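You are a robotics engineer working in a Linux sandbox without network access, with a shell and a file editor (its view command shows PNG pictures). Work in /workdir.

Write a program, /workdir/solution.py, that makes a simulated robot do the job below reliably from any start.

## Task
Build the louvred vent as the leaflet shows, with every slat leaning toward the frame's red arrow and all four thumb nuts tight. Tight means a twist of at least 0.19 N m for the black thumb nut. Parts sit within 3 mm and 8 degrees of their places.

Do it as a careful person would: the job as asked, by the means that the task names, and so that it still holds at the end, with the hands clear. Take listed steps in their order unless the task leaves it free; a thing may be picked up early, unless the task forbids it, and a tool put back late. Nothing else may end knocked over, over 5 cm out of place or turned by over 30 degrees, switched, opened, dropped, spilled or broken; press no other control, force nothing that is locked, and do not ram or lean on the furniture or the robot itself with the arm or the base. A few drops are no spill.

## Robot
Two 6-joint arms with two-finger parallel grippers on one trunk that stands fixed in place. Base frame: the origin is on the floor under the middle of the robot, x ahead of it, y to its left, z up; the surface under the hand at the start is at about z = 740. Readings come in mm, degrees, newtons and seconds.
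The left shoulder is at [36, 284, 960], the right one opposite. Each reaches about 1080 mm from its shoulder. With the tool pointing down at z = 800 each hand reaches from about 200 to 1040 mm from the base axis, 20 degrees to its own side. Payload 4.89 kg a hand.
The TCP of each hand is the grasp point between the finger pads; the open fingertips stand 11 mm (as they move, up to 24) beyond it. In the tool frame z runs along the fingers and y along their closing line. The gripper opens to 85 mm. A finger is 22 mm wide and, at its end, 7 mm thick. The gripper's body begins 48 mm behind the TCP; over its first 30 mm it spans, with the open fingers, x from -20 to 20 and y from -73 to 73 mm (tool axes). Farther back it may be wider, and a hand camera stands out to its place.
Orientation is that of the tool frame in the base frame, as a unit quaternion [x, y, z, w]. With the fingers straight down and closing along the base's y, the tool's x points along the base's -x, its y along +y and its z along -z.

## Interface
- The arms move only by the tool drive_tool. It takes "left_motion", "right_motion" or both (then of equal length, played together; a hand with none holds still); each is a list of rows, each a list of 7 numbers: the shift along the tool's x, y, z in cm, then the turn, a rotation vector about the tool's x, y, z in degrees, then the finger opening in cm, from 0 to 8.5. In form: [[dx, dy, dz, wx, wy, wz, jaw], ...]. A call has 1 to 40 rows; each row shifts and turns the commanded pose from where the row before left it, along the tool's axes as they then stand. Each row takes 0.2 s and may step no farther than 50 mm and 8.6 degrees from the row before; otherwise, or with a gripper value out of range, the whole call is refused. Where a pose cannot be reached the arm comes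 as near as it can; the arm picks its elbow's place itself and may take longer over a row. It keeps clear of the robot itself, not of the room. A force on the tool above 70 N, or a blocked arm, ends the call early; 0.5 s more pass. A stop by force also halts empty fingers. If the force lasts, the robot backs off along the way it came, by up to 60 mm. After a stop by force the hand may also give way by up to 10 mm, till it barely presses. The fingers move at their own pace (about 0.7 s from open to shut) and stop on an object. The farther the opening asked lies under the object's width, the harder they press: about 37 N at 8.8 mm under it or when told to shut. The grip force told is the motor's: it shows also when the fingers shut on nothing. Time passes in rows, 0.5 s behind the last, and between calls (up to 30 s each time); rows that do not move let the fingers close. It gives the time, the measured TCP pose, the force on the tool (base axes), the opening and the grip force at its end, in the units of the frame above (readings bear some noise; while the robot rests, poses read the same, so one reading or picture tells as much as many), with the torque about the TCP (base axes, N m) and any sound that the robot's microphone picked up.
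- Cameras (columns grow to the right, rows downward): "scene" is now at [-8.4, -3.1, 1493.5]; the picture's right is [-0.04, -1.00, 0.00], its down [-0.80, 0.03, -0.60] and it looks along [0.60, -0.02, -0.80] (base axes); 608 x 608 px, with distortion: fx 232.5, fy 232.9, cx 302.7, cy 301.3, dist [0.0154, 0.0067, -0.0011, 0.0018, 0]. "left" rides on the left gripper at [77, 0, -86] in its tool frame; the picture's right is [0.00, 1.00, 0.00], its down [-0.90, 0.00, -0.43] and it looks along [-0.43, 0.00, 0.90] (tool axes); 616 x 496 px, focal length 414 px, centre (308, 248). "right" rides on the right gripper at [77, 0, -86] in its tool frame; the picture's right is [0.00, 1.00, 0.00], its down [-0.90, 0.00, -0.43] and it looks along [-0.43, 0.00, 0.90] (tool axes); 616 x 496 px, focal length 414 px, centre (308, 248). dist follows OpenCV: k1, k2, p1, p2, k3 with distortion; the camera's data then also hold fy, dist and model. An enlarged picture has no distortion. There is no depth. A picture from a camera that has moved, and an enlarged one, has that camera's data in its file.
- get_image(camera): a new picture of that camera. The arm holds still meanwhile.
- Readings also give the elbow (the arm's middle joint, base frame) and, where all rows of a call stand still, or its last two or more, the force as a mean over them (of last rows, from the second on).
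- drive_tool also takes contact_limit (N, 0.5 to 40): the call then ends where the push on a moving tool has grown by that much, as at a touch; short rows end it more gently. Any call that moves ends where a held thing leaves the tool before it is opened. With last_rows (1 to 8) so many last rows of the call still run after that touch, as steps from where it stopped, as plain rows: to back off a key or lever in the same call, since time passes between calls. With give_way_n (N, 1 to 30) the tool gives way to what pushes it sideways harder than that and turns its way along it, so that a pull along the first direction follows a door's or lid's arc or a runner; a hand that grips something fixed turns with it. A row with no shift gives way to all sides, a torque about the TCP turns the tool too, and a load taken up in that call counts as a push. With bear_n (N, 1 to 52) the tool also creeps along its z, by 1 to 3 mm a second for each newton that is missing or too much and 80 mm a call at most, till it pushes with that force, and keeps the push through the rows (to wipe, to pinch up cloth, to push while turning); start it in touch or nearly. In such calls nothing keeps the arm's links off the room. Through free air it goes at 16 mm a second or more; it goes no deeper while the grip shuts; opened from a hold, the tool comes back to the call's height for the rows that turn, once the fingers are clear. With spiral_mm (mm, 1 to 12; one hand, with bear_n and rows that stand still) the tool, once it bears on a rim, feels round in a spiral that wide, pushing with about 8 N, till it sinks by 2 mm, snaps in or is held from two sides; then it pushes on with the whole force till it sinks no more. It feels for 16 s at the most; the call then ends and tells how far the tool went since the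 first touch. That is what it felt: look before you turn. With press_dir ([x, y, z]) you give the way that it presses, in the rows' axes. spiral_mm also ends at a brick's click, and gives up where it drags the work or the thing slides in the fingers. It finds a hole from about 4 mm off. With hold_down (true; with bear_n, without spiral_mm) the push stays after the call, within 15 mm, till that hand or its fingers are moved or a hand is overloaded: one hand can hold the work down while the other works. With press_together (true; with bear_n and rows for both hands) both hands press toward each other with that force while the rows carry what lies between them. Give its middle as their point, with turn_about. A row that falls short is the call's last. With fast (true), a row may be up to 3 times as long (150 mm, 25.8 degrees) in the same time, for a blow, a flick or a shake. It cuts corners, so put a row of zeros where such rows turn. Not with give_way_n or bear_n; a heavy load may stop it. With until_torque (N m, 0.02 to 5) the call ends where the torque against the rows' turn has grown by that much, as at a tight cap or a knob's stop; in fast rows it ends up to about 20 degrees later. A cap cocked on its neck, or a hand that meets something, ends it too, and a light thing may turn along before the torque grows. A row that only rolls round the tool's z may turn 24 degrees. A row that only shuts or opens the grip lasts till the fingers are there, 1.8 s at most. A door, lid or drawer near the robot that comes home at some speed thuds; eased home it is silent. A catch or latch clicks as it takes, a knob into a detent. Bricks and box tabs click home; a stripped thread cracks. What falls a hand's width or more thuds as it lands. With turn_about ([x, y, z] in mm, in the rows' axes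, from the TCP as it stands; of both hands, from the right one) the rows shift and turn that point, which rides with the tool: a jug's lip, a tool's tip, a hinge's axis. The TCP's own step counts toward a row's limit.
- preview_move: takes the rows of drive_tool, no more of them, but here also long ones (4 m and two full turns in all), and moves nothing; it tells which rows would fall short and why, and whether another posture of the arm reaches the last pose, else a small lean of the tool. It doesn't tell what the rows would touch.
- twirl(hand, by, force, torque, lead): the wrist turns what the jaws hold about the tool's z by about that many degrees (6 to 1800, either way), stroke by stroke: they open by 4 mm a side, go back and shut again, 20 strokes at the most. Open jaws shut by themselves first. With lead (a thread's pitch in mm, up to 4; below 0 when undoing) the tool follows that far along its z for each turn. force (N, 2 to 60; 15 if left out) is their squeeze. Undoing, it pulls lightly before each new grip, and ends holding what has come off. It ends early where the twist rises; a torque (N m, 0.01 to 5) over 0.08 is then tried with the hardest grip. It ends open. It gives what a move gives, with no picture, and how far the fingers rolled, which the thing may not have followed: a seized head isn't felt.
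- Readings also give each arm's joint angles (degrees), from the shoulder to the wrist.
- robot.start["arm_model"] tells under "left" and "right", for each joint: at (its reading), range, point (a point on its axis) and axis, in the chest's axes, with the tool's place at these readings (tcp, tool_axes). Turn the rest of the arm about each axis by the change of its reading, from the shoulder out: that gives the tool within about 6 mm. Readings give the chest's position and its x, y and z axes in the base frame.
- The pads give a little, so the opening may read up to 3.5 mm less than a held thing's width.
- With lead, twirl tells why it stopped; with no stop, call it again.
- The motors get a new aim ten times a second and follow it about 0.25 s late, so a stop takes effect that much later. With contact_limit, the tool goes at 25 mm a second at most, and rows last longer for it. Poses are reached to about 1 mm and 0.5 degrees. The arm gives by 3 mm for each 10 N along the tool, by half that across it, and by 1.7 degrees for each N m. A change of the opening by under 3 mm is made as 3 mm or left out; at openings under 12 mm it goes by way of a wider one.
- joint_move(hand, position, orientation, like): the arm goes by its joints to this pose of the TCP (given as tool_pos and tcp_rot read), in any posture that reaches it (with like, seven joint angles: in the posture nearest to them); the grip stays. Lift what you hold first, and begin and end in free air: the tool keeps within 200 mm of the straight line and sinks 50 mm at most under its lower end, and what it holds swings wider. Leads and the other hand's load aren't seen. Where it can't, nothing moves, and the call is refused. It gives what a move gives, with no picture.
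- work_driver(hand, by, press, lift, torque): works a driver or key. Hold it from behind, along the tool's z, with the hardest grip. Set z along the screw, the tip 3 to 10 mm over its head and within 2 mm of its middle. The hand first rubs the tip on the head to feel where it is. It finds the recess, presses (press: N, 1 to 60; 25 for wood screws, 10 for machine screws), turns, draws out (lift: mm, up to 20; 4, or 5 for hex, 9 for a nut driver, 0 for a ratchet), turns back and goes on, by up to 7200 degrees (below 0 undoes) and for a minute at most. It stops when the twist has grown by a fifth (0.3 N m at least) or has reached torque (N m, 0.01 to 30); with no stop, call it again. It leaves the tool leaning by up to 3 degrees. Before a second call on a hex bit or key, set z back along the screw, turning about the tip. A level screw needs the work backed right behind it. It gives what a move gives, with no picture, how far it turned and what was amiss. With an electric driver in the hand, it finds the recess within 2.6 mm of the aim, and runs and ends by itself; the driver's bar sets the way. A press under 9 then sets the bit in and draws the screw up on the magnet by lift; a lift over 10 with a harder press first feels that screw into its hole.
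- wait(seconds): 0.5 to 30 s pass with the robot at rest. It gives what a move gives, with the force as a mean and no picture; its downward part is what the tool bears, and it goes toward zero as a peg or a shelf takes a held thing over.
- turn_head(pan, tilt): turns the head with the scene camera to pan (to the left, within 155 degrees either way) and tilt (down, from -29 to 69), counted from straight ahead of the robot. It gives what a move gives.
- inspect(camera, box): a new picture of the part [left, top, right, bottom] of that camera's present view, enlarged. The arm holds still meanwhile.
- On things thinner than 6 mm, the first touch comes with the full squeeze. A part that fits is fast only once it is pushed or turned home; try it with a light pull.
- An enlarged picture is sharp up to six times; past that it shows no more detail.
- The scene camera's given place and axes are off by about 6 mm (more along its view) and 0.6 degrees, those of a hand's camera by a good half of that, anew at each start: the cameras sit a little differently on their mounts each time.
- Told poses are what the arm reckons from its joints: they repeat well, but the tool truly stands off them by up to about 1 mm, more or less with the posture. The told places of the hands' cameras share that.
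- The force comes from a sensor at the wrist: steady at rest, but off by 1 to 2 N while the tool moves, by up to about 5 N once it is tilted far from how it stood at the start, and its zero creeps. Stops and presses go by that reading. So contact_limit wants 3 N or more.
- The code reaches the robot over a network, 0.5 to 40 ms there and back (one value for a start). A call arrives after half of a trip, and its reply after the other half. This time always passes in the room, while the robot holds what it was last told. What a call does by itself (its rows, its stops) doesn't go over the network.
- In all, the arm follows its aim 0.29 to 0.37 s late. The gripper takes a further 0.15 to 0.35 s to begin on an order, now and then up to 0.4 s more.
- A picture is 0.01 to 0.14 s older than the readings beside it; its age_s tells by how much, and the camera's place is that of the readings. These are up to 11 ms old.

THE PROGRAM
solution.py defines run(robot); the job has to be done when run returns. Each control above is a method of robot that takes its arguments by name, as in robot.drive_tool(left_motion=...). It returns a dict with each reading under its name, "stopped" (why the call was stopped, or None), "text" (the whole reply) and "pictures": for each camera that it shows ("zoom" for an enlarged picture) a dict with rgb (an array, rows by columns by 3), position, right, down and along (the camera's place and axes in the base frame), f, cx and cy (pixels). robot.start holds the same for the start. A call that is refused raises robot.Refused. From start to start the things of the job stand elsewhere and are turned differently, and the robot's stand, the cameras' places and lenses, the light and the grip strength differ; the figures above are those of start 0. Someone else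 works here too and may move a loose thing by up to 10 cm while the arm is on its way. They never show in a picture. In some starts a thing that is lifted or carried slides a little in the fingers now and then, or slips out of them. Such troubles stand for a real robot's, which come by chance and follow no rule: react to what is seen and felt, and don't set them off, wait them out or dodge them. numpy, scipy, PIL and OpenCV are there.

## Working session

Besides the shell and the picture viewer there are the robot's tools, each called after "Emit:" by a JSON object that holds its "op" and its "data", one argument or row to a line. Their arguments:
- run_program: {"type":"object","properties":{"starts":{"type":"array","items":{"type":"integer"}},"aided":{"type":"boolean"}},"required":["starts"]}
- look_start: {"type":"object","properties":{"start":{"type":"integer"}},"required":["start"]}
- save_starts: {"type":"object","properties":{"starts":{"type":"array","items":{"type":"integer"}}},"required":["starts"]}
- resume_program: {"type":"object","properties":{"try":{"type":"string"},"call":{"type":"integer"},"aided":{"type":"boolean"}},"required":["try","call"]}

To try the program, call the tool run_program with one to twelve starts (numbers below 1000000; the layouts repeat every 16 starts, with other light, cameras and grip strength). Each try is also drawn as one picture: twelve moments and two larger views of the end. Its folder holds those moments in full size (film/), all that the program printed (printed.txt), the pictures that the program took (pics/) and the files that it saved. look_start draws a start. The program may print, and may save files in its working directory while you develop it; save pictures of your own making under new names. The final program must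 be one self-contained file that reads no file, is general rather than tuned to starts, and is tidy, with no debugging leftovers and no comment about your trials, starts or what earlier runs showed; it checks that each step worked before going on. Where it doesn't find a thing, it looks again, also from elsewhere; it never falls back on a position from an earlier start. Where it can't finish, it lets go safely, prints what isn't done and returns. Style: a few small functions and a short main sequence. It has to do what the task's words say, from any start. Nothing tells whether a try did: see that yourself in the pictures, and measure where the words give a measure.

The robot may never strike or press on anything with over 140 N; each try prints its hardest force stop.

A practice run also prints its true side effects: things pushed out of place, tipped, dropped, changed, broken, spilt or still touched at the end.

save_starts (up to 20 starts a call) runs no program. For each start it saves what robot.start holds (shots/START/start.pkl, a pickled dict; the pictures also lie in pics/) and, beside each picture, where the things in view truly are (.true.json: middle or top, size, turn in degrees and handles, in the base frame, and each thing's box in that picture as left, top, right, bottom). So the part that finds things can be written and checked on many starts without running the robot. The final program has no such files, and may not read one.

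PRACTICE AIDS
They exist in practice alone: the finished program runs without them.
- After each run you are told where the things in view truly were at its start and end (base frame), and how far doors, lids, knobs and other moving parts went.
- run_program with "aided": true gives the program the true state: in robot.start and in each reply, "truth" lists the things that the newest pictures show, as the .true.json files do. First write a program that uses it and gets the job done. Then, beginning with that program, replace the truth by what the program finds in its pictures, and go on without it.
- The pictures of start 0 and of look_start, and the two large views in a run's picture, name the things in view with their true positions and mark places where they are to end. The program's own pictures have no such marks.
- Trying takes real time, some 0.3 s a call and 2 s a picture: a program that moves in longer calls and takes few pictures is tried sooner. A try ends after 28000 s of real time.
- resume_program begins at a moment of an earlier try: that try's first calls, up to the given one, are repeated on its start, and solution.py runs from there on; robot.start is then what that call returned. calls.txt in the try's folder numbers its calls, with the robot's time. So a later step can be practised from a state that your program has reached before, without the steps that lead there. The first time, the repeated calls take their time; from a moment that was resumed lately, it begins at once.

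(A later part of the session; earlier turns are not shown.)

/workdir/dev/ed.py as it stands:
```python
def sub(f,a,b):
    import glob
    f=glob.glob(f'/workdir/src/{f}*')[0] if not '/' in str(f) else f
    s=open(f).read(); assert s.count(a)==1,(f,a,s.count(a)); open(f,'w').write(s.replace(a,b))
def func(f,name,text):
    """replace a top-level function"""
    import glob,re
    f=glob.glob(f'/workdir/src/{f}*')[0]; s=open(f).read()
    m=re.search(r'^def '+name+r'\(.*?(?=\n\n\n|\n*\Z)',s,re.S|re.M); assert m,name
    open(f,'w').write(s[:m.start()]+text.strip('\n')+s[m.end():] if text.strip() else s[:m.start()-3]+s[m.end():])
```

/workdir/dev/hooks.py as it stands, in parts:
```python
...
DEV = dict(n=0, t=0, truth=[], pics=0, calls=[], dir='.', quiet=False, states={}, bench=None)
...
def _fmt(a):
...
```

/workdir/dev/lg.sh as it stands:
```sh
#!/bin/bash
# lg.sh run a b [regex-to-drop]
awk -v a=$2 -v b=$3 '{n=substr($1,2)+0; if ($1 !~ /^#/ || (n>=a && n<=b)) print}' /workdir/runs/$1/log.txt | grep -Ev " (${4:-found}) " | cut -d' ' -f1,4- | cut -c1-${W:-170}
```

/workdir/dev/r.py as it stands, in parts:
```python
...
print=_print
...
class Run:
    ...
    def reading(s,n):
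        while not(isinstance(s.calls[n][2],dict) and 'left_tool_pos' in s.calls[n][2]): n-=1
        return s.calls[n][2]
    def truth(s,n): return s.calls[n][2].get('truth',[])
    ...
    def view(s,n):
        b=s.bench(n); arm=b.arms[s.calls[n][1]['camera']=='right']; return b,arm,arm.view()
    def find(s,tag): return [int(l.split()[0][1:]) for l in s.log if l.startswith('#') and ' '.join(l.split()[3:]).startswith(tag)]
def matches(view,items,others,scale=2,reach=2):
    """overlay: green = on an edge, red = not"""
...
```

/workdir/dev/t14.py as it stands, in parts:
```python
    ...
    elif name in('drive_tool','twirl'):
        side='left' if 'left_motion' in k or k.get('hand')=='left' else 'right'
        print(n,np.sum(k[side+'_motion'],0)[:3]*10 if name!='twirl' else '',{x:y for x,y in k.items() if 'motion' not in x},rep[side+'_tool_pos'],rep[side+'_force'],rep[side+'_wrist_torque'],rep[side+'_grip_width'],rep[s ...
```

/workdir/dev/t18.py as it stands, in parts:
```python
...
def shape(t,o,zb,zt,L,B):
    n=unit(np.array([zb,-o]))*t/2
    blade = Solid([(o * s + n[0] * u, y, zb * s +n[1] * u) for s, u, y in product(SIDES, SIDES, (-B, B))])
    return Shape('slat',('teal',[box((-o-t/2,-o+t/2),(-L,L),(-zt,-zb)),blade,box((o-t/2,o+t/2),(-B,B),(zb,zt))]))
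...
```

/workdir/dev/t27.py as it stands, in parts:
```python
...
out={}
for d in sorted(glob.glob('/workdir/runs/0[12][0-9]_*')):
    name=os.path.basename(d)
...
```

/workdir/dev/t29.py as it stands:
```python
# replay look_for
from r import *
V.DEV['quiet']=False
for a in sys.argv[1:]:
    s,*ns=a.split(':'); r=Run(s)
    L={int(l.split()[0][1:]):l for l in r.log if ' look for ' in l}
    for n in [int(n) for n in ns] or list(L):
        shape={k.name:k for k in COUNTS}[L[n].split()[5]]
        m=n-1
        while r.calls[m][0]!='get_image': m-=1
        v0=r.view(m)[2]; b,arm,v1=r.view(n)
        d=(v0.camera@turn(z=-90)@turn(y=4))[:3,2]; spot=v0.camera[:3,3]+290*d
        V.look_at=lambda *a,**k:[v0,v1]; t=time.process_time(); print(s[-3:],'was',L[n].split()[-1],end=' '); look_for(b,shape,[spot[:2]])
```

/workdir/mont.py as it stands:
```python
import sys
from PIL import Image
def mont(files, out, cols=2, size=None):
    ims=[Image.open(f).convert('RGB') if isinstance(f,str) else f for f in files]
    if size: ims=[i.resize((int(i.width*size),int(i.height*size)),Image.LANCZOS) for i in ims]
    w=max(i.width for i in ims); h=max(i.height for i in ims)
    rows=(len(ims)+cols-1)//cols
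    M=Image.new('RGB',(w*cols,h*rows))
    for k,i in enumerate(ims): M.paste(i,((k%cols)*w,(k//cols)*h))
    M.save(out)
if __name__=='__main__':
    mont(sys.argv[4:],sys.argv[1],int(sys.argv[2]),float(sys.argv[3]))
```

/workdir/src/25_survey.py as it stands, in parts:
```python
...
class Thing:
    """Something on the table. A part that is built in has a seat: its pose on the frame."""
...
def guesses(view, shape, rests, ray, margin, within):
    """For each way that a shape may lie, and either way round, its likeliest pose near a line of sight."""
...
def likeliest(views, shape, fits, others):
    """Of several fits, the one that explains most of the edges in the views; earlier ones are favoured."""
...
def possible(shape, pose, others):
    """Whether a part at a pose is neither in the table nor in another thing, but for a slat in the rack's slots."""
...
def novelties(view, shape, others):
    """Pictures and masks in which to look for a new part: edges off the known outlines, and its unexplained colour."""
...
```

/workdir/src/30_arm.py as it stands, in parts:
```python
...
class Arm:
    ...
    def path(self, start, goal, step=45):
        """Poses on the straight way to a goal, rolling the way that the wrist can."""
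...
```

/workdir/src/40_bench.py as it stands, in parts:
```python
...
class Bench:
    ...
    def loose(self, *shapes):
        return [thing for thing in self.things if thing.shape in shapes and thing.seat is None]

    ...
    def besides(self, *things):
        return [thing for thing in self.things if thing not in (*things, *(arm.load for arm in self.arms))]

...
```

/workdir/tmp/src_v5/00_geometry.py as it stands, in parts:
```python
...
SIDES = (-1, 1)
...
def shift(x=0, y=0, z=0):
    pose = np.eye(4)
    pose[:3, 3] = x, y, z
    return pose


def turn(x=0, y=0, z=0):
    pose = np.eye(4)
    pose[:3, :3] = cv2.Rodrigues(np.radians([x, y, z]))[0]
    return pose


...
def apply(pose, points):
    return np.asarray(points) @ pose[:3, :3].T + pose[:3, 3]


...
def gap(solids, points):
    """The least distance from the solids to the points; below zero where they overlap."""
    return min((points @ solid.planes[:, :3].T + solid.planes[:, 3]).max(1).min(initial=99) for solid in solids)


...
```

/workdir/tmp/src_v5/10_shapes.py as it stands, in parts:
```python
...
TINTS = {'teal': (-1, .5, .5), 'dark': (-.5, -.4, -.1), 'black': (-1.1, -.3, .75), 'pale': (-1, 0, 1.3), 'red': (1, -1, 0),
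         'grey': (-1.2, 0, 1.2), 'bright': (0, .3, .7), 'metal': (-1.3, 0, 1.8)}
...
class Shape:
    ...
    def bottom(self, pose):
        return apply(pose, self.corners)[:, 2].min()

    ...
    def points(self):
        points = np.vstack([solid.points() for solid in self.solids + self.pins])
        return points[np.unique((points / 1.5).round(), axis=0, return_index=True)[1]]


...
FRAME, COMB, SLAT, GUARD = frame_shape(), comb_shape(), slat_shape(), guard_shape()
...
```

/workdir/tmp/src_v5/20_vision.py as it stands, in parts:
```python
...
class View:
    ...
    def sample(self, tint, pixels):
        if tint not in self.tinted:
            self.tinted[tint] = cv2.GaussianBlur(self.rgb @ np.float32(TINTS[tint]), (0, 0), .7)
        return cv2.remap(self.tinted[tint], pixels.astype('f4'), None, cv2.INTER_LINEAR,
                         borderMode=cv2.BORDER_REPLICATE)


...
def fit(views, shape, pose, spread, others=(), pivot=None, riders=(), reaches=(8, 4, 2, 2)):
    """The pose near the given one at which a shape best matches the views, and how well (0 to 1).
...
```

```bash
cd /workdir/dev && W=150 ./lg.sh 023_start307 40 900 'found|overview|survey|at grip|stopped|frame|last look|calibrated' | cut -c1-150 | head -90
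```

```text
#41 ===== comb [  0. -58.  12.]
#41 plan 0.38 [comb [519.3 121.1 750. ] yaw 3.3 tilt -0.0 pitch -0.0 m0.73 (true [ 0.7 -0.1  0. ] y-87 t0) left [-42.    -0.    20.06] [ 0.  0. -1.] [
#45 inspect comb [519.1 121.1 749.6] yaw 3.4 tilt -0.0 pitch -0.1 (true [ 0.9 -0.1  0.4] y-87 t0) 0.65
#45 plan 0.38 [comb [519.1 121.1 749.6] yaw 3.4 tilt -0.0 pitch -0.1 m0.73 (true [ 0.9 -0.1  0.4] y-87 t0) left [-42.     0.    20.14] [ 0.  0. -1.] [
#51 gripped 22.1 [-0.5 -0.2  0.5]
#52 lifted 22.1 [-0.9 -1.  -1.9] [ 0.06 -0.15  0.02]
#53 FORCED DROP comb 32 37 [ -5.57 -41.73  99.79]
#55 PRINT Looking again: the comb has slipped out
#62 look for comb [ 635.4 -207.2  753.9] yaw 140.1 tilt 1.4 pitch 1.6 (true [0.6 1.2 2.1] y50 t3) 0.84
#71 ===== comb [  0. -58.  12.]
#71 plan 0.83 [comb [ 636.2 -206.9  753.9] yaw 140.2 tilt 1.4 pitch 1.6 (true [-0.2  0.9  2.1] y50 t3) right [-41.98   0.    18.86] [ 0.02 -0.02 -1.  
#75 inspect comb [ 635.3 -207.   754.7] yaw 140.0 tilt 2.1 pitch 1.9 (true [0.7 1.  1.3] y50 t3) 0.81
#75 plan 0.89 [comb [ 635.3 -207.   754.7] yaw 140.0 tilt 2.1 pitch 1.9 (true [0.7 1.  1.3] y50 t3) right [-41.98   0.    18.63] [ 0.03 -0.02 -1.  ] [
#82 gripped 22.1 [ 1.  -0.5 -0.1]
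#83 lifted 22.1 [ 1.2  0.2 -1.9] [0.04 0.15 0.  ]
#84 FORCED DROP comb 19 23 [  8.3  -68.51 101.85]
#86 PRINT Looking again: the comb has slipped out
#92 look for comb [ 652.5 -227.8  757.3] yaw 66.3 tilt 91.2 pitch -2.0 (true [0.5 0.8 0.7] y156 t94) 0.72
#101 ===== comb [  0. -58.  12.]
#101 plan 58.75 [comb [ 652.2 -227.4  757.3] yaw 66.3 tilt 91.2 pitch -2.0 (true [0.8 0.4 0.7] y156 t94) right [-41.97  -0.    18.67] [-0.01 -0.02 -1.
#105 inspect comb [ 652.4 -227.9  757.1] yaw 66.2 tilt 92.4 pitch -2.6 (true [0.6 0.9 0.9] y156 t94) 0.76
#105 plan 59.00 [comb [ 652.4 -227.9  757.1] yaw 66.2 tilt 92.4 pitch -2.6 (true [0.6 0.9 0.9] y156 t94) right [-41.96   0.    18.25] [-0.02 -0.04 -1.
#111 gripped 19.7 [-0.2  0.1  0.4]
#112 lifted 19.7 [ 0.9  0.3 -2.5] [-0.04  0.19  0.  ]
#112 set down comb [610.    0.  754.9] yaw 90.0 tilt 48.0 pitch 0.0 [-0.05  0.67 -0.74]
#113 FORCED DROP comb 13 15 [ 14.43 166.4  104.51]
#115 PRINT Looking again: the comb has slipped out
#121 look for comb [600.3 -29.3 749.9] yaw -96.1 tilt 90.0 pitch -0.1 (true [-0.3  0.3  1.1] y174 t90) 0.79
#130 ===== comb [  0. -58.  12.]
#130 plan 0.38 [comb [449.1 201.4 750. ] yaw 173.1 tilt 0.0 pitch 0.0 m0.92 (true [-0.1  0.6  0. ] y83 t0) left [-42.     0.    20.05] [ 0. -0. -1.] [
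#134 inspect comb [448.8 201.1 749.4] yaw 173.3 tilt 0.2 pitch 0.0 (true [0.2 0.9 0.6] y83 t0) 0.82
#134 plan 0.41 [comb [448.8 201.1 749.4] yaw 173.3 tilt 0.2 pitch 0.0 m0.92 (true [0.2 0.9 0.6] y83 t0) left [-42.     0.    20.06] [ 0. -0. -1.] [22 
#140 gripped 22.1 [ 0.1 -1.4  0.3]
#141 lifted 22.1 [-1.2 -1.9 -3.1] [ 0.18 -0.18  0.03]
#143 hold -0.4 -0.1 -0.7 -0.1 0.1 -0.1 0.72 0.72 TRUE [-0.3  0.7 -0.6] tilt 1 height 22
#147 lowered, short by 18.03 [-1.1 -1.2 -1.6] [0.13 0.06 0.03]
#148 spiral -0.37 [ 4.6 -3.4  6.2]
#154 seat [ 0.19 -0.28 -0.64] [ 0.08 -0.14 -0.28] 0.82 comb [ 643.  -222.6  751.3] yaw 102.0 tilt -0.1 pitch 0.1 (true [1.  0.6 0.7] y12 t0)
#154 ===== comb [ 0. 58. 12.]
#154 plan 64.78 [comb [600.7 -29.2 749.9] yaw -96.0 tilt 90.0 pitch -0.1 (true [-0.7  0.2  1.1] y174 t90) left [-42.     0.    20.18] [-0. -0. -1.] [2
#158 inspect comb [599.2 -29.6 750.7] yaw -95.9 tilt 89.7 pitch 0.0 (true [0.8 0.6 0.3] y174 t90) 0.82
#158 plan 64.83 [comb [599.2 -29.6 750.7] yaw -95.9 tilt 89.7 pitch 0.0 (true [0.8 0.6 0.3] y174 t90) left [-42.    -0.    20.13] [-0.   -0.01 -1.  ] 
#164 gripped 19.7 [ 0.1  0.3 -0.5]
#165 lifted 19.7 [-0.9 -0.1 -3.2] [ 0.03 -0.07  0.02]
#165 set down comb [890.  240.  754.9] yaw -45.0 tilt 48.0 pitch 0.0 [ 0.47 -0.47 -0.74]
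#166 FORCED DROP comb 23 22 [340.13 340.64  59.07]
#168 PRINT Looking again: the comb has slipped out
#174 look for comb [877.1 252.2 749.8] yaw 133.9 tilt -0.3 pitch 0.4 (true [-0.1  1.8  0.2] y-136 t0) 0.84
#183 ===== comb [ 0. 58. 12.]
#183 plan 1.47 [comb [876.8 252.6 749.8] yaw 133.6 tilt -0.3 pitch 0.4 (true [0.2 1.4 0.2] y-136 t0) left [-42.    -0.    20.33] [-0.  0. -1.] [22 33 
#187 inspect comb [876.9 252.4 749.8] yaw 133.9 tilt 0.1 pitch -0.1 (true [0.1 1.6 0.2] y-136 t0) 0.83
#187 plan 1.42 [comb [876.9 252.4 749.8] yaw 133.9 tilt 0.1 pitch -0.1 (true [0.1 1.6 0.2] y-136 t0) left [-42.     0.    20.01] [ 0. -0. -1.] [22 33 
#193 gripped 0.0 [-0.1 -0.4  0.2]
#195 PRINT Looking again: the fingers have no hold of the comb
#204 ===== comb [ 0. 58. 12.]
#204 plan 2.42 [comb [964.9 248.3 750. ] yaw 126.9 tilt 0.0 pitch 0.0 m0.91 (true [1.1 0.7 0. ] y-143 t0) left [-42.     0.    20.06] [ 0. -0. -1.] [2
#208 inspect comb [965.6 247.7 749. ] yaw 127.0 tilt -0.0 pitch 0.0 (true [0.4 1.3 1. ] y-143 t0) 0.91
#208 plan 2.46 [comb [965.6 247.7 749. ] yaw 127.0 tilt -0.0 pitch 0.0 m0.91 (true [0.4 1.3 1. ] y-143 t0) left [-42.     0.    20.07] [-0.  0. -1.] [
#214 gripped 22.1 [-1.1 -0.7 -0.5]
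#215 lifted 22.1 [-0.8 -0.3 -2.9] [-0.01 -0.05  0.03]
#216 FORCED DROP comb 30 29 [ 0.99 57.39 95.9 ]
#218 PRINT Looking again: the comb has slipped out
#225 look for comb [ 626.6 -112.8  783.6] yaw 104.8 tilt -173.0 pitch 15.9 (true [-0.6  1.8 -0.6] y-165 t16) 0.62
#234 ===== comb [ 0. 58. 12.]
#234 plan inf None
#238 inspect comb [ 626.6 -112.4  784.6] yaw 104.8 tilt -173.5 pitch 16.2 (true [-0.6  1.4 -1.6] y-165 t16) 0.76
#238 plan inf None
#238 PRINT Looking again: no hand can get at a comb
#247 ===== comb [ 0. 58. 12.]
#247 plan 0.95 [comb [ 670.1 -110.4  750. ] yaw 112.7 tilt -0.0 pitch 0.0 m0.45 right [-42.    -0.    20.06] [-0.  0. -1.] [22 33 0.00 False]]
#251 inspect comb [ 624.6 -112.2  784.8] yaw 104.6 tilt -176.1 pitch 13.1 (true [ 1.4  1.2 -1.8] y-165 t16) 0.40
#251 PRINT Looking again: the comb is not where it was
#260 ===== comb [ 0. 58. 12.]
#264 look for comb [ 635.4 -107.9  777.8] yaw 104.0 tilt -8.6 pitch 10.0 (true [-9.4 -3.1  5.2] y-165 t16) 0.57
#268 look for comb [ 627.5 -110.6  785. ] yaw 104.9 tilt 171.0 pitch 15.6 (true [-1.5 -0.4 -2. ] y-165 t16) 0.67
#268 plan inf None
#272 inspect comb [ 616.  -115.4  787.9] yaw 105.1 tilt -171.2 pitch 14.5 (true [10.   4.4 -4.9] y-165 t16) 0.68
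#272 plan inf None
#272 PRINT Looking again: no hand can get at a comb
#281 ===== comb [ 0. 58. 12.]
#285 look for comb [ 629.8 -108.6  775.2] yaw 103.7 tilt -8.6 pitch 8.5 (true [-3.8 -2.4  7.8] y-165 t16) 0.55
#289 look for comb [ 627.4 -110.3  783.5] yaw 105.0 tilt 170.6 pitch 16.2 (true [-1.4 -0.7 -0.5] y-165 t16) 0.69
#289 plan inf None
#293 inspect comb [ 630.1 -111.8  782.5] yaw 104.7 tilt -173.2 pitch 17.4 (true [-4.1  0.8  0.5] y-165 t16) 0.66
#293 plan inf None
#293 PRINT Looking again: no hand can get at a comb
#302 ===== comb [ 0. 58. 12.]
#306 look for comb [ 646.  -105.3  777.3] yaw 104.6 tilt 170.2 pitch 13.9 (true [-20.   -5.7   5.7] y-165 t16) 0.59
#310 look for comb [ 632.3 -109.2  782. ] yaw 104.7 tilt 171.6 pitch 14.5 (true [-6.3 -1.8  1. ] y-165 t16) 0.65
#310 plan inf None
```

```bash
cd /workdir/dev && export OMP_NUM_THREADS=1 && cat > t33.py <<'E'
from r import *
for d in sorted(glob.glob('/workdir/runs/0[12][0-9]_*')):
    name=os.path.basename(d)
    try: r=Run(name)
    except Exception: continue
    forced=r.find('FORCED'); 
    for n,c in enumerate(r.calls):
        if isinstance(c[2],dict) and c[2].get('stopped') and ('left the' in c[2]['stopped'] or 'slip' in c[2]['stopped'] or 'no longer' in c[2]['stopped']) and not any(0<=n-f<4 for f in forced):
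            side='left' if 'left_motion' in c[1] else 'right'; st=r.states.get(n-1)
            if not st: print(name,n,c[2]['stopped'][:50]); continue
            a=st['arms'][side=='right']; F=[t[1]['pose'] for t in st['things'] if t[0]=='frame'][0]
            g=max([k for k in r.find('gripped') if k<n] or [0])
            print(name,n,'+%d'%(n-g),'%.1fs'%(c[2]['time_s']-r.calls[g][2]['time_s']),st['things'][a['load']][0] if a['load'] is not None else None,'way %d'%norm(np.subtract(c[2][side+'_tool_pos'],r.calls[g][2][side+'_tool_pos'])),'frame',apply(inv(F),c[2][side+'_tool_pos']).round(),len(c[1][side+'_motion']))
E
python t33.py; cd ..; python mont.py tmp/a31.png 1 1 runs/023_start307/v0238_inspect.jpg
```

```text
016_start10 106 +3 3.5s slat way 82 frame [ 81. 143. 142.] 18
016_start2 52 +3 4.3s comb way 121 frame [-161. -174.  120.] 10
016_start2 234 +3 8.3s slat way 456 frame [43.  1. 96.] 28
018_start1 111 +2 6.9s sleeve way 435 frame [ 58. -89. 145.] 30
018_start1 436 +2 5.3s nut way 164 frame [ 284. -104.  118.] 32
021_start54 110 +2 3.0s slat way 79 frame [ -46. -137.  142.] 17
021_start54 493 +2 4.5s nut way 164 frame [-24. 303. 118.] 27
021_start60 53 +2 4.5s comb way 132 frame [   6. -156.  121.] 16
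021_start60 210 +1 1.6s slat way 13 frame [-176. -196.   76.] 5
021_start60 419 +2 3.1s sleeve way 85 frame [ 22. 210. 143.] 27
021_start61 559 +2 4.6s nut way 190 frame [270. -30. 117.] 28
021_start63 252 +1 1.5s slat way 13 frame [-185.  141.   45.] 5
022_start203 86 +2 6.6s comb way 105 frame [-41. -59. 120.] 21
022_start207 606 +4 4.9s sleeve way 67 frame [-156.  -16.  107.] 28
022_start209 151 +2 5.5s comb way 124 frame [-175.  -90.  124.] 27
022_start211 53 +1 1.9s comb way 14 frame [-54. 262.  45.] 5
022_start211 84 +2 7.6s comb way 430 frame [-40. -59. 114.] 23
023_start401 910 +163 614.9s None way 45 frame [ 2. 56. 59.] 1
023_start404 294 +23 45.4s None way 366 frame [225.  37.  31.] 10
023_start503 198 +1 1.8s slat way 14 frame [-113. -179.   45.] 5
```

View /workdir/tmp/a31.png

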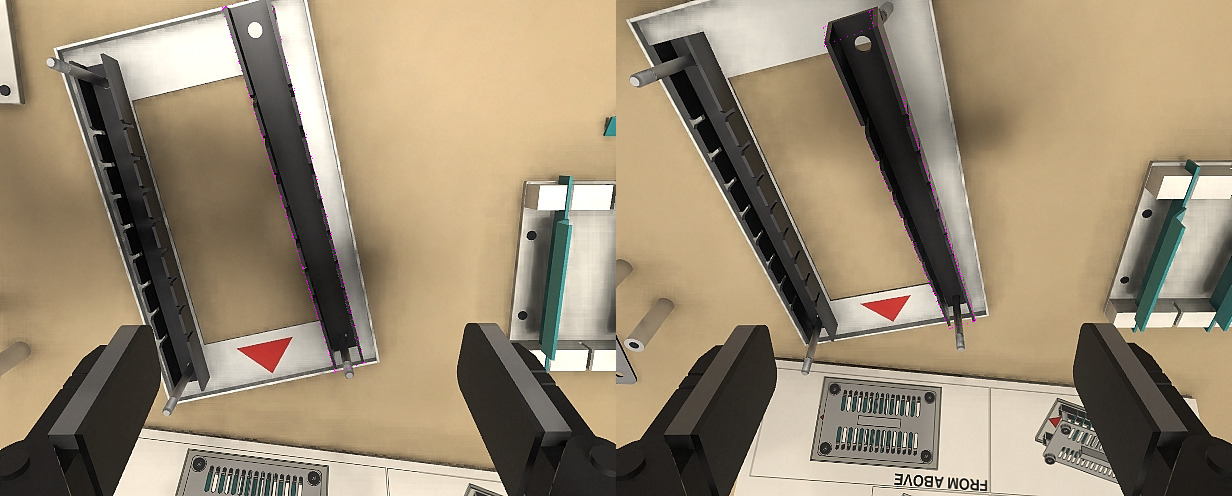

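```bash
cd /workdir/dev && grep -n "cast" ../src/*.py | wc -l && W=160 ./lg.sh 023_start400 95 2000 'found|overview|survey|stopped|frame|calibrated|=====' | grep -v "not where it was" | grep -Ev "plan .*tilt -?[0-9]\.[0-9] pitch" | grep -Ev "inspect.* 0\.[0-3][0-9]$" | head -80
```

```text
9
#102 inspect slat [775.5 266.7 768.8] yaw 90.0 tilt -177.9 pitch -0.0 (true [-0.5  0.3  0.2] y90 t3) 0.41
#161 plan 2.88 [slat [543.  -23.8 743.4] yaw -156.8 tilt 65.4 pitch 0.0 m0.95 (true [-1.  -0.2  0.6] y-157 t66) left [60.    6.15 10.11] [ 0.  0. -1.] [2 20 2.0
#165 inspect slat [541.8 -24.3 743.7] yaw -156.5 tilt 66.1 pitch -0.2 (true [0.2 0.3 0.3] y-157 t66) 0.89
#165 plan 2.88 [slat [541.8 -24.3 743.7] yaw -156.5 tilt 66.1 pitch -0.2 m0.95 (true [0.2 0.3 0.3] y-157 t66) left [60.    6.15 10.11] [ 0.  0. -1.] [2 20 2.00 
#167 last look slat [542.1 -23.9 743.5] yaw -156.7 tilt 66.4 pitch -0.1 (true [-0.1 -0.1  0.5] y-157 t66) 0.91
#170 at grip [-0.21  0.53  0.24] [-1.   0.7  0.9]
#171 gripped 2.0 [0.4 0.7 2.8]
#172 lifted 2.0 [-0.7  0.6 -0.5] [-0.06 -0.09 -0.02]
#174 FORCED DROP slat 44 42 [-67.74  -0.25  64.21]
#176 PRINT Looking again: the slat has slipped out
#182 look for slat [747.1 -38.7 768.9] yaw -92.7 tilt 2.5 pitch 0.1 (true [-0.1 -0.3 -0.9] y-93 t3) 0.78
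#203 inspect slat [747.1 -38.3 768.3] yaw -92.8 tilt 2.3 pitch 0.0 (true [-0.1 -0.7 -0.3] y-93 t3) 0.84
#203 seat [-0.33  0.09  0.21] [-0.01  2.23  0.  ] 0.83 slat [747.1 -38.3 768.3] yaw -92.8 tilt 2.2 pitch -0.0 (true [-0.1 -0.7 -0.3] y-93 t3)
#203 plan 2.88 [slat [622.4 430.  743.6] yaw 156.5 tilt 64.9 pitch 0.2 m0.92 (true [-1.4  0.   0.4] y157 t66) left [60.    6.15 10.11] [ 0.  0. -1.] [2 20 2.00 
#208 inspect slat [620.7 429.9 743.6] yaw 156.7 tilt 66.0 pitch -0.2 (true [0.3 0.1 0.4] y157 t66) 0.88
#208 plan 2.88 [slat [620.7 429.9 743.6] yaw 156.7 tilt 66.0 pitch -0.2 m0.92 (true [0.3 0.1 0.4] y157 t66) left [60.    6.15 10.11] [ 0.  0. -1.] [2 20 2.00 Tr
#210 last look slat [620.8 430.  743.7] yaw 156.7 tilt 65.9 pitch -0.1 (true [ 0.2 -0.   0.3] y157 t66) 0.93
#213 at grip [-0.24  0.27  0.14] [0.  0.8 0.9]
#214 gripped 2.0 [0.7 0.9 2.5]
#215 lifted 2.0 [-0.4  0.8 -0.5] [-0.08 -0.05 -0.01]
#216 FORCED DROP slat 31 36 [-125.32   -9.17  110.86]
#218 PRINT Looking again: the slat has slipped out
#224 look for slat [732.4  73.  751.9] yaw 101.7 tilt 41.1 pitch -0.2 (true [-0.4  0.   0.1] y102 t41) 0.88
#233 plan 4.25 [slat [913.6 298.6 743.4] yaw 2.8 tilt 65.8 pitch 0.1 m0.93 (true [-0.6  0.4  0.6] y3 t66) left [60.   -6.15 10.11] [ 0.  0. -1.] [2 20 2.00 True
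#237 inspect slat [912.7 299.4 744. ] yaw 2.8 tilt 65.9 pitch 0.0 (true [ 0.3 -0.4 -0. ] y3 t66) 0.92
#237 plan 4.24 [slat [912.7 299.4 744. ] yaw 2.8 tilt 65.9 pitch 0.0 m0.93 (true [ 0.3 -0.4 -0. ] y3 t66) left [60.   -6.15 10.11] [ 0.  0. -1.] [2 20 2.00 True
#239 last look slat [912.6 299.5 744. ] yaw 2.7 tilt 66.0 pitch 0.0 (true [ 0.4 -0.5 -0. ] y3 t66) 0.94
#242 at grip [-0.2   0.11  0.74] [-0.7  1.5  0.6]
#243 gripped 2.0 [-1.3  1.4  4.3]
#244 lifted 2.0 [-0.3  1.2 -0.5] [-0.13 -0.02 -0.02]
#246 hold 0.0 0.3 0.0 -0.4 0.0 -0.0 0.71 0.71 TRUE [ 0.7 -0.1  0.3] tilt 0 height 40
#250 lowered, short by -0.79 [-2.3  2.6  7.8] [-0.13 -0.09  0.01]
#256 seat [ 0.45 -0.66  1.04] [-0.15  3.15  0.12] 0.68 slat [745.3 -59.8 769.1] yaw -92.6 tilt 3.1 pitch -0.1 (true [-0.3 -0.2 -1.1] y-93 t3)
#256 plan 4.71 [slat [886.1  59.4 744.4] yaw -11.6 tilt 66.0 pitch 0.2 m0.88 (true [ 0.9  0.6 -0.4] y-12 t66) left [60.   -6.15 10.11] [ 0.  0. -1.] [2 20 2.00 
#260 inspect slat [886.1  59.8 744.4] yaw -11.7 tilt 65.3 pitch 0.0 (true [ 0.9  0.2 -0.4] y-12 t66) 0.89
#260 plan 4.71 [slat [886.1  59.8 744.4] yaw -11.7 tilt 65.3 pitch 0.0 m0.88 (true [ 0.9  0.2 -0.4] y-12 t66) left [60.   -6.15 10.11] [ 0.  0. -1.] [2 20 2.00 
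#262 last look slat [886.4  60.  744.4] yaw -11.8 tilt 65.5 pitch -0.2 (true [ 0.6  0.  -0.4] y-12 t66) 0.94
#265 at grip [ 0.37 -0.27  0.64] [-0.7  1.4  0.8]
#266 gripped 2.0 [0.5 1.5 3.2]
#267 lifted 2.0 [-0.3  1.3 -0.6] [-0.14 -0.04  0.  ]
#268 FORCED DROP slat 9 16 [-88.92  52.59 110.54]
#270 PRINT Looking again: the slat has slipped out
#276 look for slat [746.4  11.  751.7] yaw -84.4 tilt 68.3 pitch -5.8 (true [ 0.6 -0.   0.3] y-104 t71) 0.84
#285 plan 55.69 [slat [745.9  10.6 751.7] yaw -84.1 tilt 68.3 pitch -5.8 (true [1.1 0.4 0.3] y-104 t71) left [60.39  6.15 50.68] [ 0.58  0.06 -0.81] [2 20 16.00
#289 inspect slat [746.9  11.  752.5] yaw -83.8 tilt 69.8 pitch -7.1 (true [ 0.1  0.  -0.5] y-104 t71) 0.83
#289 plan 43.44 [slat [746.9  11.  752.5] yaw -83.8 tilt 69.8 pitch -7.1 (true [ 0.1  0.  -0.5] y-104 t71) left [65.59  6.15 37.98] [ 0.4   0.04 -0.91] [2 20 12
#291 last look slat [747.1  10.9 752.7] yaw -83.8 tilt 70.2 pitch -7.5 (true [-0.1  0.1 -0.7] y-104 t71) 0.93
#294 at grip [ 0.59  0.37 -1.25] [-2.   2.2  2.5]
#295 gripped 0.0 [-0.9  1.8  3.3]
#297 PRINT Looking again: the fingers have no hold of the slat
#306 plan inf None
#310 inspect slat [747.   11.6 748.1] yaw -86.1 tilt 77.9 pitch -0.2 (true [ 0.  -0.6 -1.1] y-86 t78) 0.86
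#310 plan 64.87 [slat [747.   11.6 748.1] yaw -86.1 tilt 77.9 pitch -0.2 m0.87 (true [ 0.  -0.6 -1.1] y-86 t78) left [68.2  -6.15 24.29] [-0.21 -0.01 -0.98] [2 
#312 last look slat [747.2  11.5 748.4] yaw -86.1 tilt 77.9 pitch -0.5 (true [-0.2 -0.5 -1.4] y-86 t78) 0.93
#315 at grip [ 0.34 -0.11 -1.69] [-0.5  2.   2.8]
#316 gripped 0.0 [-0.6  1.2  3. ]
#318 PRINT Looking again: the fingers have no hold of the slat
#327 plan inf None
#331 inspect slat [746.9  15.8 747. ] yaw -89.0 tilt 72.9 pitch -0.1 (true [0.1 0.2 0. ] y-89 t73) 0.86
#331 plan 55.72 [slat [746.9  15.8 747. ] yaw -89.0 tilt 72.9 pitch -0.1 m0.78 (true [0.1 0.2 0. ] y-89 t73) left [60.39  6.15 50.68] [ 0.59  0.01 -0.81] [2 20 
#333 last look slat [747.   16.  747.1] yaw -89.0 tilt 72.7 pitch -0.1 (true [-0.   0.  -0.1] y-89 t73) 0.87
#336 at grip [ 0.28  0.55 -5.22] [-1.3  2.2  0.8]
#337 PRINT Looking again: the fingers met something on their way down
#346 plan inf None
#350 inspect slat [747.2  16.  747.1] yaw -89.2 tilt 73.7 pitch -0.4 (true [-0.2 -0.  -0.1] y-89 t73) 0.84
#350 plan 57.55 [slat [747.2  16.  747.1] yaw -89.2 tilt 73.7 pitch -0.4 m0.78 (true [-0.2 -0.  -0.1] y-89 t73) left [60.39  6.15 50.68] [ 0.59  0.01 -0.81] [2 
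#352 last look slat [747.3  16.  747.3] yaw -89.2 tilt 73.1 pitch -0.2 (true [-0.3  0.  -0.3] y-89 t73) 0.87
#355 at grip [ 0.04  0.14 -5.03] [-1.3  1.8  1.2]
#356 PRINT Looking again: the fingers met something on their way down
#365 plan 60.53 [slat [747.3  15.9 747.3] yaw -89.3 tilt 73.1 pitch -0.2 m0.78 (true [-0.3  0.1 -0.3] y-89 t73) left [-60.39  -6.15  50.68] [ 0.59  0.01 -0.81] 
#369 inspect slat [747.1  16.3 747.3] yaw -89.3 tilt 72.2 pitch -0.1 (true [-0.1 -0.3 -0.3] y-89 t73) 0.80
#369 plan 57.93 [slat [747.1  16.3 747.3] yaw -89.3 tilt 72.2 pitch -0.1 m0.78 (true [-0.1 -0.3 -0.3] y-89 t73) left [-60.39  -6.15  50.68] [ 0.59  0.01 -0.81] 
#371 last look slat [747.3  16.2 747.4] yaw -89.4 tilt 72.4 pitch -0.5 (true [-0.3 -0.2 -0.4] y-89 t73) 0.82
#374 at grip [ 0.23 -0.46 -4.78] [-1.9  2.1  1.4]
#375 PRINT Looking again: the fingers met something on their way down
#388 inspect slat [830.2 -32.1 763.3] yaw -39.4 tilt 87.7 pitch -21.1 (true [-0.2  0.1 -1.3] y-123 t88) 0.79
#388 plan 5.34 [slat [830.2 -32.1 763.3] yaw -39.4 tilt 87.7 pitch -21.1 m0.41 (true [-0.2  0.1 -1.3] y-123 t88) left [60.   -6.15 10.11] [ 0.  0. -1.] [2 20 2.
#391 last look slat [830.2 -32.4 763.1] yaw -39.4 tilt 87.6 pitch -21.2 (true [-0.2  0.4 -1.1] y-123 t88) 0.88
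#394 at grip [ 0.02 -0.38  0.66] [-1.5  1.4  0.7]
#395 gripped 13.3 [-1.3  1.6  3.2]
```

```bash
cd /workdir && python mont.py tmp/a31.png 1 1 runs/023_start400/v0289_inspect.jpg runs/023_start400/v0331_inspect.jpg; cd dev;  W=150 ./lg.sh 023_start400 395 2000 'found|overview|survey|stopped|frame|calibrated|=====|last look|at grip' | grep -v "not where it was" | grep -Ev "plan .*tilt -?[0-9]\.[0-9] pitch" | grep -Ev "inspect.* 0\.[0-3][0-9]$" | head -30
```

```text
#395 gripped 13.3 [-1.3  1.6  3.2]
#396 lifted 13.3 [-1.2  1.6 -1.1] [-0.2  -0.18 -0.03]
#396 set down slat [570.    0.  745.6] yaw 0.0 tilt 80.0 pitch 0.0 [ 0.13  0.36 -0.92]
#402 lowered, short by 0.96 [-0.6  1.   1. ] [-0.16 -0.13 -0.07]
#405 PRINT Looking again: a slat had to be set down on its way
#414 plan 60.55 [slat [746.7  15.8 748. ] yaw -89.3 tilt 72.3 pitch -0.5 m0.78 (true [ 0.3  0.2 -1. ] y-89 t73) left [60.39  6.15 50.68] [ 0.59  0.01 
#418 inspect slat [747.3  16.3 747.5] yaw -89.3 tilt 72.2 pitch -0.0 (true [-0.3 -0.3 -0.5] y-89 t73) 0.85
#418 plan 60.95 [slat [747.3  16.3 747.5] yaw -89.3 tilt 72.2 pitch -0.0 m0.78 (true [-0.3 -0.3 -0.5] y-89 t73) left [60.39  6.15 50.68] [ 0.59  0.01 
#424 PRINT Looking again: the fingers met something on their way down
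#425 PRINT Not done: 6 x slat.
#425 end
```

View /workdir/tmp/a31.png

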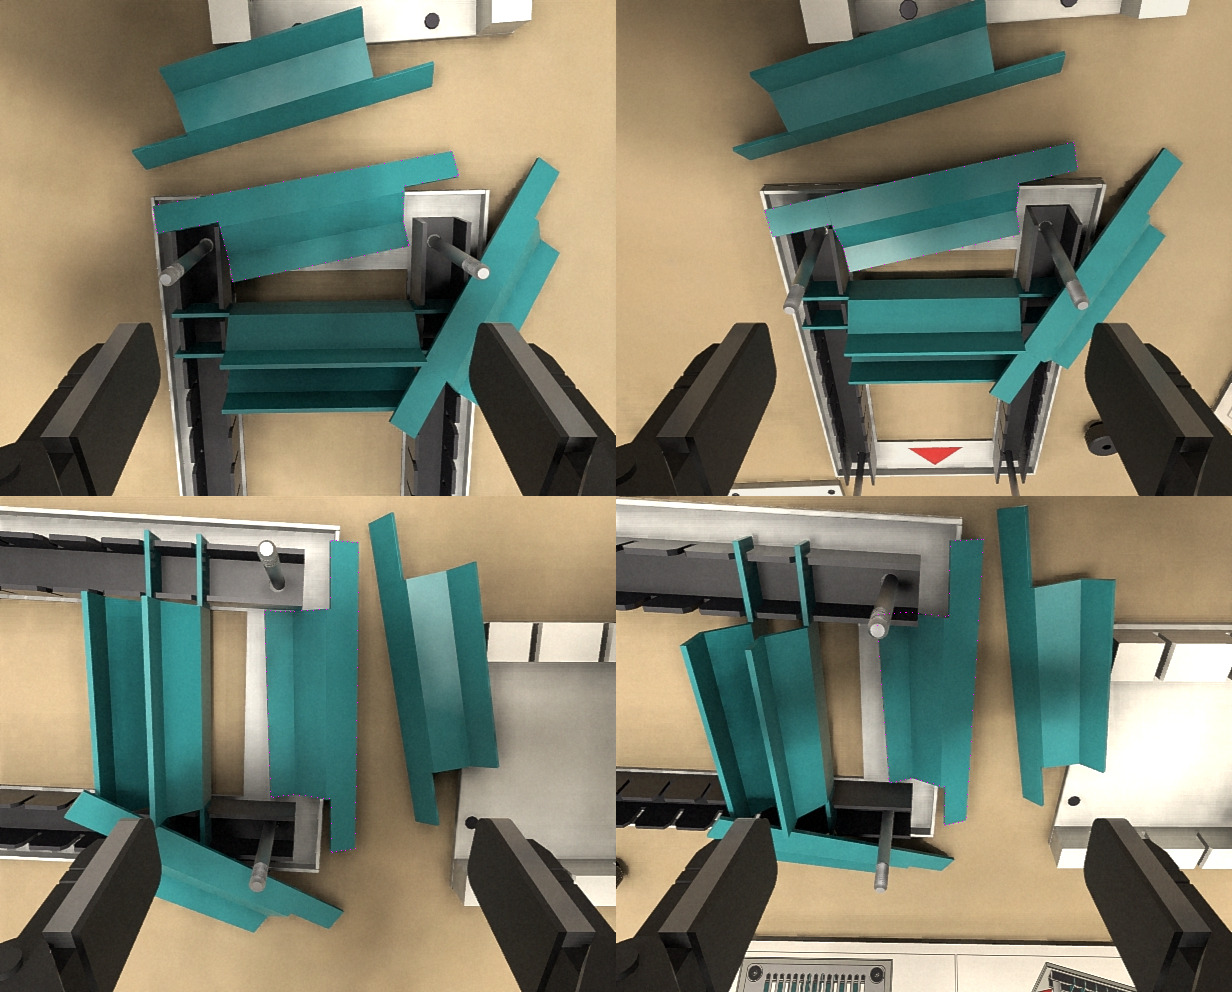

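```bash
cd /workdir/dev && export OMP_NUM_THREADS=1; cat > e.py <<'E'
from ed import *
func('25','locate','''
def locate(views, shape, ray, margin, others, known=()):
    """How a part lies near a line of sight, from close views, and its match.

    Odd ways to lie, and poses next to the best one, are tried only if the usual ones don't explain the views well.
    """
    def starts(rests):
        return [guess for view, within in clues for guess in guesses(view, shape, rests, ray, margin, within)]

    def fits(poses, spread=(8, 8, 10, 12, 12, 8), doubt=.1):
        found = [fit(views, shape, pose, spread, others, reaches=(12, 6, 3, 2)) for pose in poses]
        return [(pose, match * possible(shape, pose, others) - doubt) for pose, match in found]

    clues = [(views[0], None)] if known else novelties(views[0], shape, others)
    usual = (5, 5, 4, 3, 10, 5) if shape is SLAT else (5, 5, 4, 1, 1, 5)
    pose, match = likeliest(views, shape, fits([*known, *starts(shape.rests)], usual, 0), others)
    if match < .62:
        pose, match = likeliest(views, shape, [(pose, match), *fits(starts(shape.odd_rests))], others)
    for _ in range(3):
        if shape.period and .25 < match < .7:
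            pose, match = likeliest(views, shape, [(pose, match), *fits(neighbours(pose))], others)
    return pose, match


def neighbours(pose):
    return [pose @ turn(y=180)] + [near for side in SIDES for near in (
        pose @ shift(y=10 * side), shift(z=7 * side) @ pose, pose @ turn(x=5 * side), pose @ turn(y=90 * side))]
''')
E
python e.py; time (python t25.py 023_start307:238:251:272:293 023_start301:107:205 > ../tmp/o1.txt 2>&1 & python t29.py 023_start307:225:264:285 023_start301:94:120:146:155:189:201 > ../tmp/o2.txt 2>&1; wait); cat ../tmp/o1.txt ../tmp/o2.txt
```

```text
307 238  comb [ 626.6 -112.4  784.6] yaw 104.8 tilt -173.5 pitch 16.2 (true [-0.6  1.4 -1.6] y-165 t16) 0.77 | was [ 626.6 -112.4  784.6] 0.76
307 251  comb [ 625.8 -112.3  781.7] yaw 104.8 tilt 0.3 pitch 15.9 (true [0.2 1.3 1.3] y-165 t16) 0.70 | was [ 624.6 -112.2  784.8] 0.4
307 272  comb [ 616.  -115.4  787.9] yaw 105.1 tilt -171.2 pitch 14.5 (true [10.   4.4 -4.9] y-165 t16) 0.68 | was [ 616.  -115.4  787.9] 0.68
307 293  comb [ 626.  -113.2  780.8] yaw 104.8 tilt 7.0 pitch 15.9 (true [-0.   2.2  2.2] y-165 t16) 0.72 | was [ 630.1 -111.8  782.5] 0.66
== 023_start307 4 [0.68 0.69 0.71]
301 107 FAIL comb [640.2 205.  751.4] yaw -2.9 tilt -0.0 pitch -1.9 (true [-0.2  1.   3.6] y-93 t3) 0.40 | was [640.2 205.  751.4] 0.4
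301 205 FAIL comb [647.5  16.7 764.4] yaw -5.3 tilt 131.4 pitch -0.8 (true [  6.5   3.3 -12.4] y-95 t0) 0.32 | was [653.7  11.2 752. ] 0.52
== 023_start301 2 [0.32 0.33 0.36]
307 was 0.62 #225 0s c33 look for comb [ 626.6 -112.8  783.9] yaw 104.8 tilt -173.1 pitch 16.0 (true [-0.6  1.8 -0.9] y-165 t16) 0.62
307 was 0.57 #264 0s c64 look for comb [ 625.8 -110.4  780.4] yaw 104.9 tilt -9.6 pitch 16.0 (true [ 0.2 -0.6  2.6] y-165 t16) 0.68
307 was 0.55 #285 0s c96 look for comb [ 627.9 -109.9  781. ] yaw 104.9 tilt -9.8 pitch 15.7 (true [-1.9 -1.1  2. ] y-165 t16) 0.68
301 was 0.55 #94 0s c125 look for comb [640.1 205.5 751.1] yaw 176.9 tilt 0.1 pitch 0.8 (true [-0.1  0.5  3.9] y-93 t3) 0.55
301 was 0.56 #120 0s c157 look for comb [637.2 164.  752.4] yaw -2.3 tilt 0.5 pitch 0.1 0.37
301 was 0.44 #146 0s c186 look for comb [640.4 205.8 750.5] yaw 176.6 tilt 179.9 pitch 0.7 (true [-0.4  0.2  4.5] y-93 t3) 0.43
301 was 0.58 #155 0s c212 look for comb [ 828.6 -588.9  751.1] yaw 89.9 tilt 92.4 pitch -0.0 0.57
301 was 0.60 #189 0s c239 look for comb [ 788.6 -589.   750.5] yaw 90.0 tilt 92.2 pitch 0.1 0.60
301 was 0.79 #201 0s c264 look for comb [654.9  13.2 799.8] yaw 175.2 tilt 87.2 pitch 0.3 0.45
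real	4m45.455s
user	5m54.750s
sys	0m1.738s
```

```bash
cd /workdir/dev && export OMP_NUM_THREADS=1 && cat > t34.py <<'E'
from r import *
r=Run('023_start301'); b,arm,v=r.view(107); v0=r.view(105)[2]; part=b.loose(COMB)[0]; others=b.besides(part); V.DEV['truth']=r.truth(107)
for dz in 0,3,6:
  for p in -3,0,3:
    pose,m=fit([v0,v],COMB,shift(640,206,751+dz)@turn(z=-3)@turn(x=p),(8,8,10,12,12,8),others,reaches=(12,6,3,2))
    print(dz,p,V._fmt(Thing(COMB,pose)),'%.2f'%m,possible(COMB,pose,others),'%.1f'%COMB.bottom(pose),[(k.name,round(g,1)) for k,pl in others if (g:=gap(k.solids,apply(inv(pl)@pose,COMB.points[::5])))<0])
ims=[matches(x,[(COMB,pose)],others,scale=1) for x in (v0,v)]; print([s for _,s in ims])
Image.fromarray(np.hstack([np.array(i) for i,_ in ims])[100:350]).save('/workdir/tmp/a31.png')
E
python t34.py
```

```text
0 -3 comb [639.1 205.8 756.9] yaw -4.0 tilt 4.8 pitch -1.6 (true [ 0.9  0.2 -1.9] y-93 t3) 0.32 True 742.7 []
0 0 comb [639.2 205.6 756.7] yaw -3.8 tilt 1.8 pitch -1.5 (true [ 0.8  0.4 -1.7] y-93 t3) 0.32 True 743.3 []
0 3 comb [639.5 205.7 755.6] yaw -3.8 tilt 4.7 pitch -0.7 (true [ 0.5  0.3 -0.6] y-93 t3) 0.32 True 743.3 [('frame', np.float64(-0.6))]
3 -3 comb [639.5 205.7 756.3] yaw -3.8 tilt 4.7 pitch -1.1 (true [ 0.5  0.3 -1.3] y-93 t3) 0.33 True 743.1 []
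3 0 comb [639.7 205.5 755.9] yaw -3.7 tilt 5.6 pitch -1.0 (true [ 0.3  0.5 -0.9] y-93 t3) 0.34 True 742.9 [('frame', np.float64(-0.2))]
3 3 comb [639.8 205.6 756.3] yaw -3.6 tilt 5.1 pitch -0.1 (true [ 0.2  0.4 -1.3] y-93 t3) 0.32 True 745.1 [('frame', np.float64(-0.6))]
6 -3 comb [640.1 205.5 755.5] yaw -3.4 tilt 3.3 pitch -0.5 (true [-0.1  0.5 -0.5] y-93 t3) 0.33 True 743.8 [('frame', np.float64(-0.6))]
6 0 comb [639.7 205.6 756. ] yaw -3.7 tilt 5.7 pitch -1.0 (true [ 0.3  0.4 -1. ] y-93 t3) 0.34 True 742.9 [('frame', np.float64(-0.1))]
6 3 comb [639.9 205.6 756.2] yaw -3.5 tilt 4.1 pitch 0.0 (true [ 0.1  0.4 -1.2] y-93 t3) 0.33 True 745.4 [('frame', np.float64(-0.6))]
[['comb/black 253 0.28'], ['comb/black 227 0.39']]
```

View /workdir/tmp/a31.png

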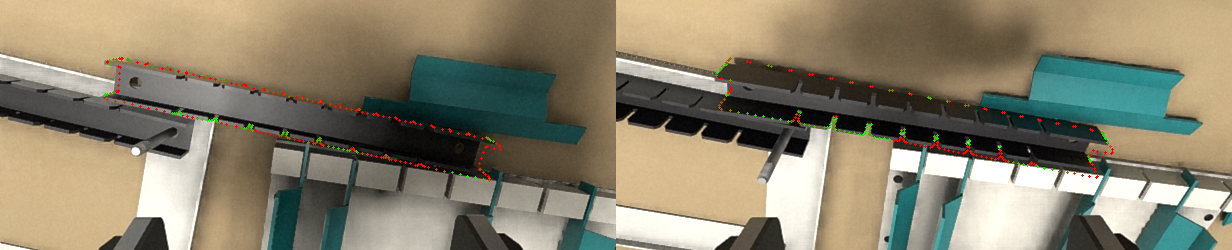

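```bash
cd /workdir/dev && export OMP_NUM_THREADS=1 && cat > e.py <<'E'
from ed import *
sub('20','''            self.tinted[tint] = cv2.GaussianBlur(self.rgb @ np.float32(TINTS[tint]), (0, 0), .7)
''','''            mix = self.rgb @ np.float32(TINTS[tint])
            if tint == 'black':                                 # teal would pass for black in that mix
                mix -= 1.3 * (self.rgb[..., 1] - self.rgb[..., 0] - 5).clip(0)
            self.tinted[tint] = cv2.GaussianBlur(mix, (0, 0), .7)
''')
E
python e.py; python t34.py; sed -i 's/reaches=(12,6,3,2)/reaches=(5,3,2)/' t34.py; python t34.py
```

```text
0 -3 comb [639.6 205.4 754.3] yaw -3.7 tilt 8.4 pitch -2.0 (true [0.4 0.6 0.7] y-93 t3) 0.37 True 738.7 [('frame', np.float64(-0.6)), ('rack', np.float64(-0.0))]
0 0 comb [639.2 205.6 753.7] yaw -3.4 tilt -6.9 pitch -3.1 (true [0.8 0.4 1.3] y-93 t3) 0.41 False 736.2 [('slat', np.float64(-0.6))]
0 3 comb [639.6 205.5 754.4] yaw -3.7 tilt 8.3 pitch -1.5 (true [0.4 0.5 0.6] y-93 t3) 0.39 True 739.9 [('frame', np.float64(-0.5)), ('rack', np.float64(-0.0))]
3 -3 comb [639.7 205.6 755.6] yaw -3.7 tilt 6.3 pitch -1.1 (true [ 0.3  0.4 -0.6] y-93 t3) 0.35 True 742.2 [('frame', np.float64(-0.4))]
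3 0 comb [639.7 205.5 755.5] yaw -3.7 tilt 6.5 pitch -1.1 (true [ 0.3  0.5 -0.5] y-93 t3) 0.38 True 742.0 [('frame', np.float64(-0.4))]
3 3 comb [639.7 205.5 755.4] yaw -3.7 tilt 6.4 pitch -1.1 (true [ 0.3  0.5 -0.4] y-93 t3) 0.38 True 742.1 [('frame', np.float64(-0.4))]
6 -3 comb [639.9 205.4 755.3] yaw -3.3 tilt 1.9 pitch -1.0 (true [ 0.1  0.6 -0.3] y-93 t3) 0.34 True 743.0 [('frame', np.float64(-0.2))]
6 0 comb [639.8 205.5 755.4] yaw -3.6 tilt 6.8 pitch -1.0 (true [ 0.2  0.5 -0.4] y-93 t3) 0.38 True 742.1 [('frame', np.float64(-0.5))]
6 3 comb [639.6 205.6 755.8] yaw -3.7 tilt 5.5 pitch -1.1 (true [ 0.4  0.4 -0.8] y-93 t3) 0.34 True 742.7 [('frame', np.float64(-0.2))]
[['comb/black 252 0.28'], ['comb/black 227 0.42']]
0 -3 comb [639.6 205.1 753.4] yaw -3.0 tilt -9.8 pitch -2.5 (true [0.4 0.9 1.6] y-93 t3) 0.46 False 736.6 [('rack', np.float64(-0.0)), ('slat', np.float64(-0.5))]
0 0 comb [640.2 205.4 750.4] yaw -3.0 tilt -7.7 pitch -1.2 (true [-0.2  0.6  4.6] y-93 t3) 0.39 False 736.6 [('frame', np.float64(-0.6)), ('rack', np.float64(-0.2)), ('slat', np.float64(-0.3))]
0 3 comb [640.6 205.7 748.4] yaw -3.0 tilt -5.5 pitch 0.7 (true [-0.6  0.3  6.6] y-93 t3) 0.38 False 735.9 [('rack', np.float64(-0.4)), ('slat', np.float64(-0.7))]
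3 -3 comb [639.6 205.1 753.4] yaw -3.0 tilt -9.8 pitch -2.5 (true [0.4 0.9 1.6] y-93 t3) 0.46 False 736.6 [('rack', np.float64(-0.0)), ('slat', np.float64(-0.5))]
3 0 comb [639.6 205.5 753.4] yaw -3.1 tilt -9.8 pitch -2.7 (true [0.4 0.5 1.6] y-93 t3) 0.47 False 736.3 [('rack', np.float64(-0.2)), ('slat', np.float64(-0.6))]
3 3 comb [640.5 205.7 751. ] yaw -3.0 tilt -4.3 pitch 2.1 (true [-0.5  0.3  4. ] y-93 t3) 0.34 False 736.0 [('frame', np.float64(-0.5)), ('rack', np.float64(-0.1)), ('slat', np.float64(-0.1))]
6 -3 comb [640.1 205.2 754.5] yaw -3.0 tilt -1.5 pitch -2.7 (true [-0.1  0.8  0.5] y-93 t3) 0.37 True 738.7 [('slat', np.float64(-0.6))]
6 0 comb [640.2 205.4 755.1] yaw -3.1 tilt -0.7 pitch -0.5 (true [-0.2  0.6 -0.1] y-93 t3) 0.34 True 743.9 [('frame', np.float64(-0.5))]
6 3 comb [640.2 205.6 756.3] yaw -3.0 tilt -1.6 pitch 2.3 (true [-0.2  0.4 -1.3] y-93 t3) 0.32 True 741.4 [('frame', np.float64(-0.5))]
[['comb/black 255 0.32'], ['comb/black 218 0.32']]
```

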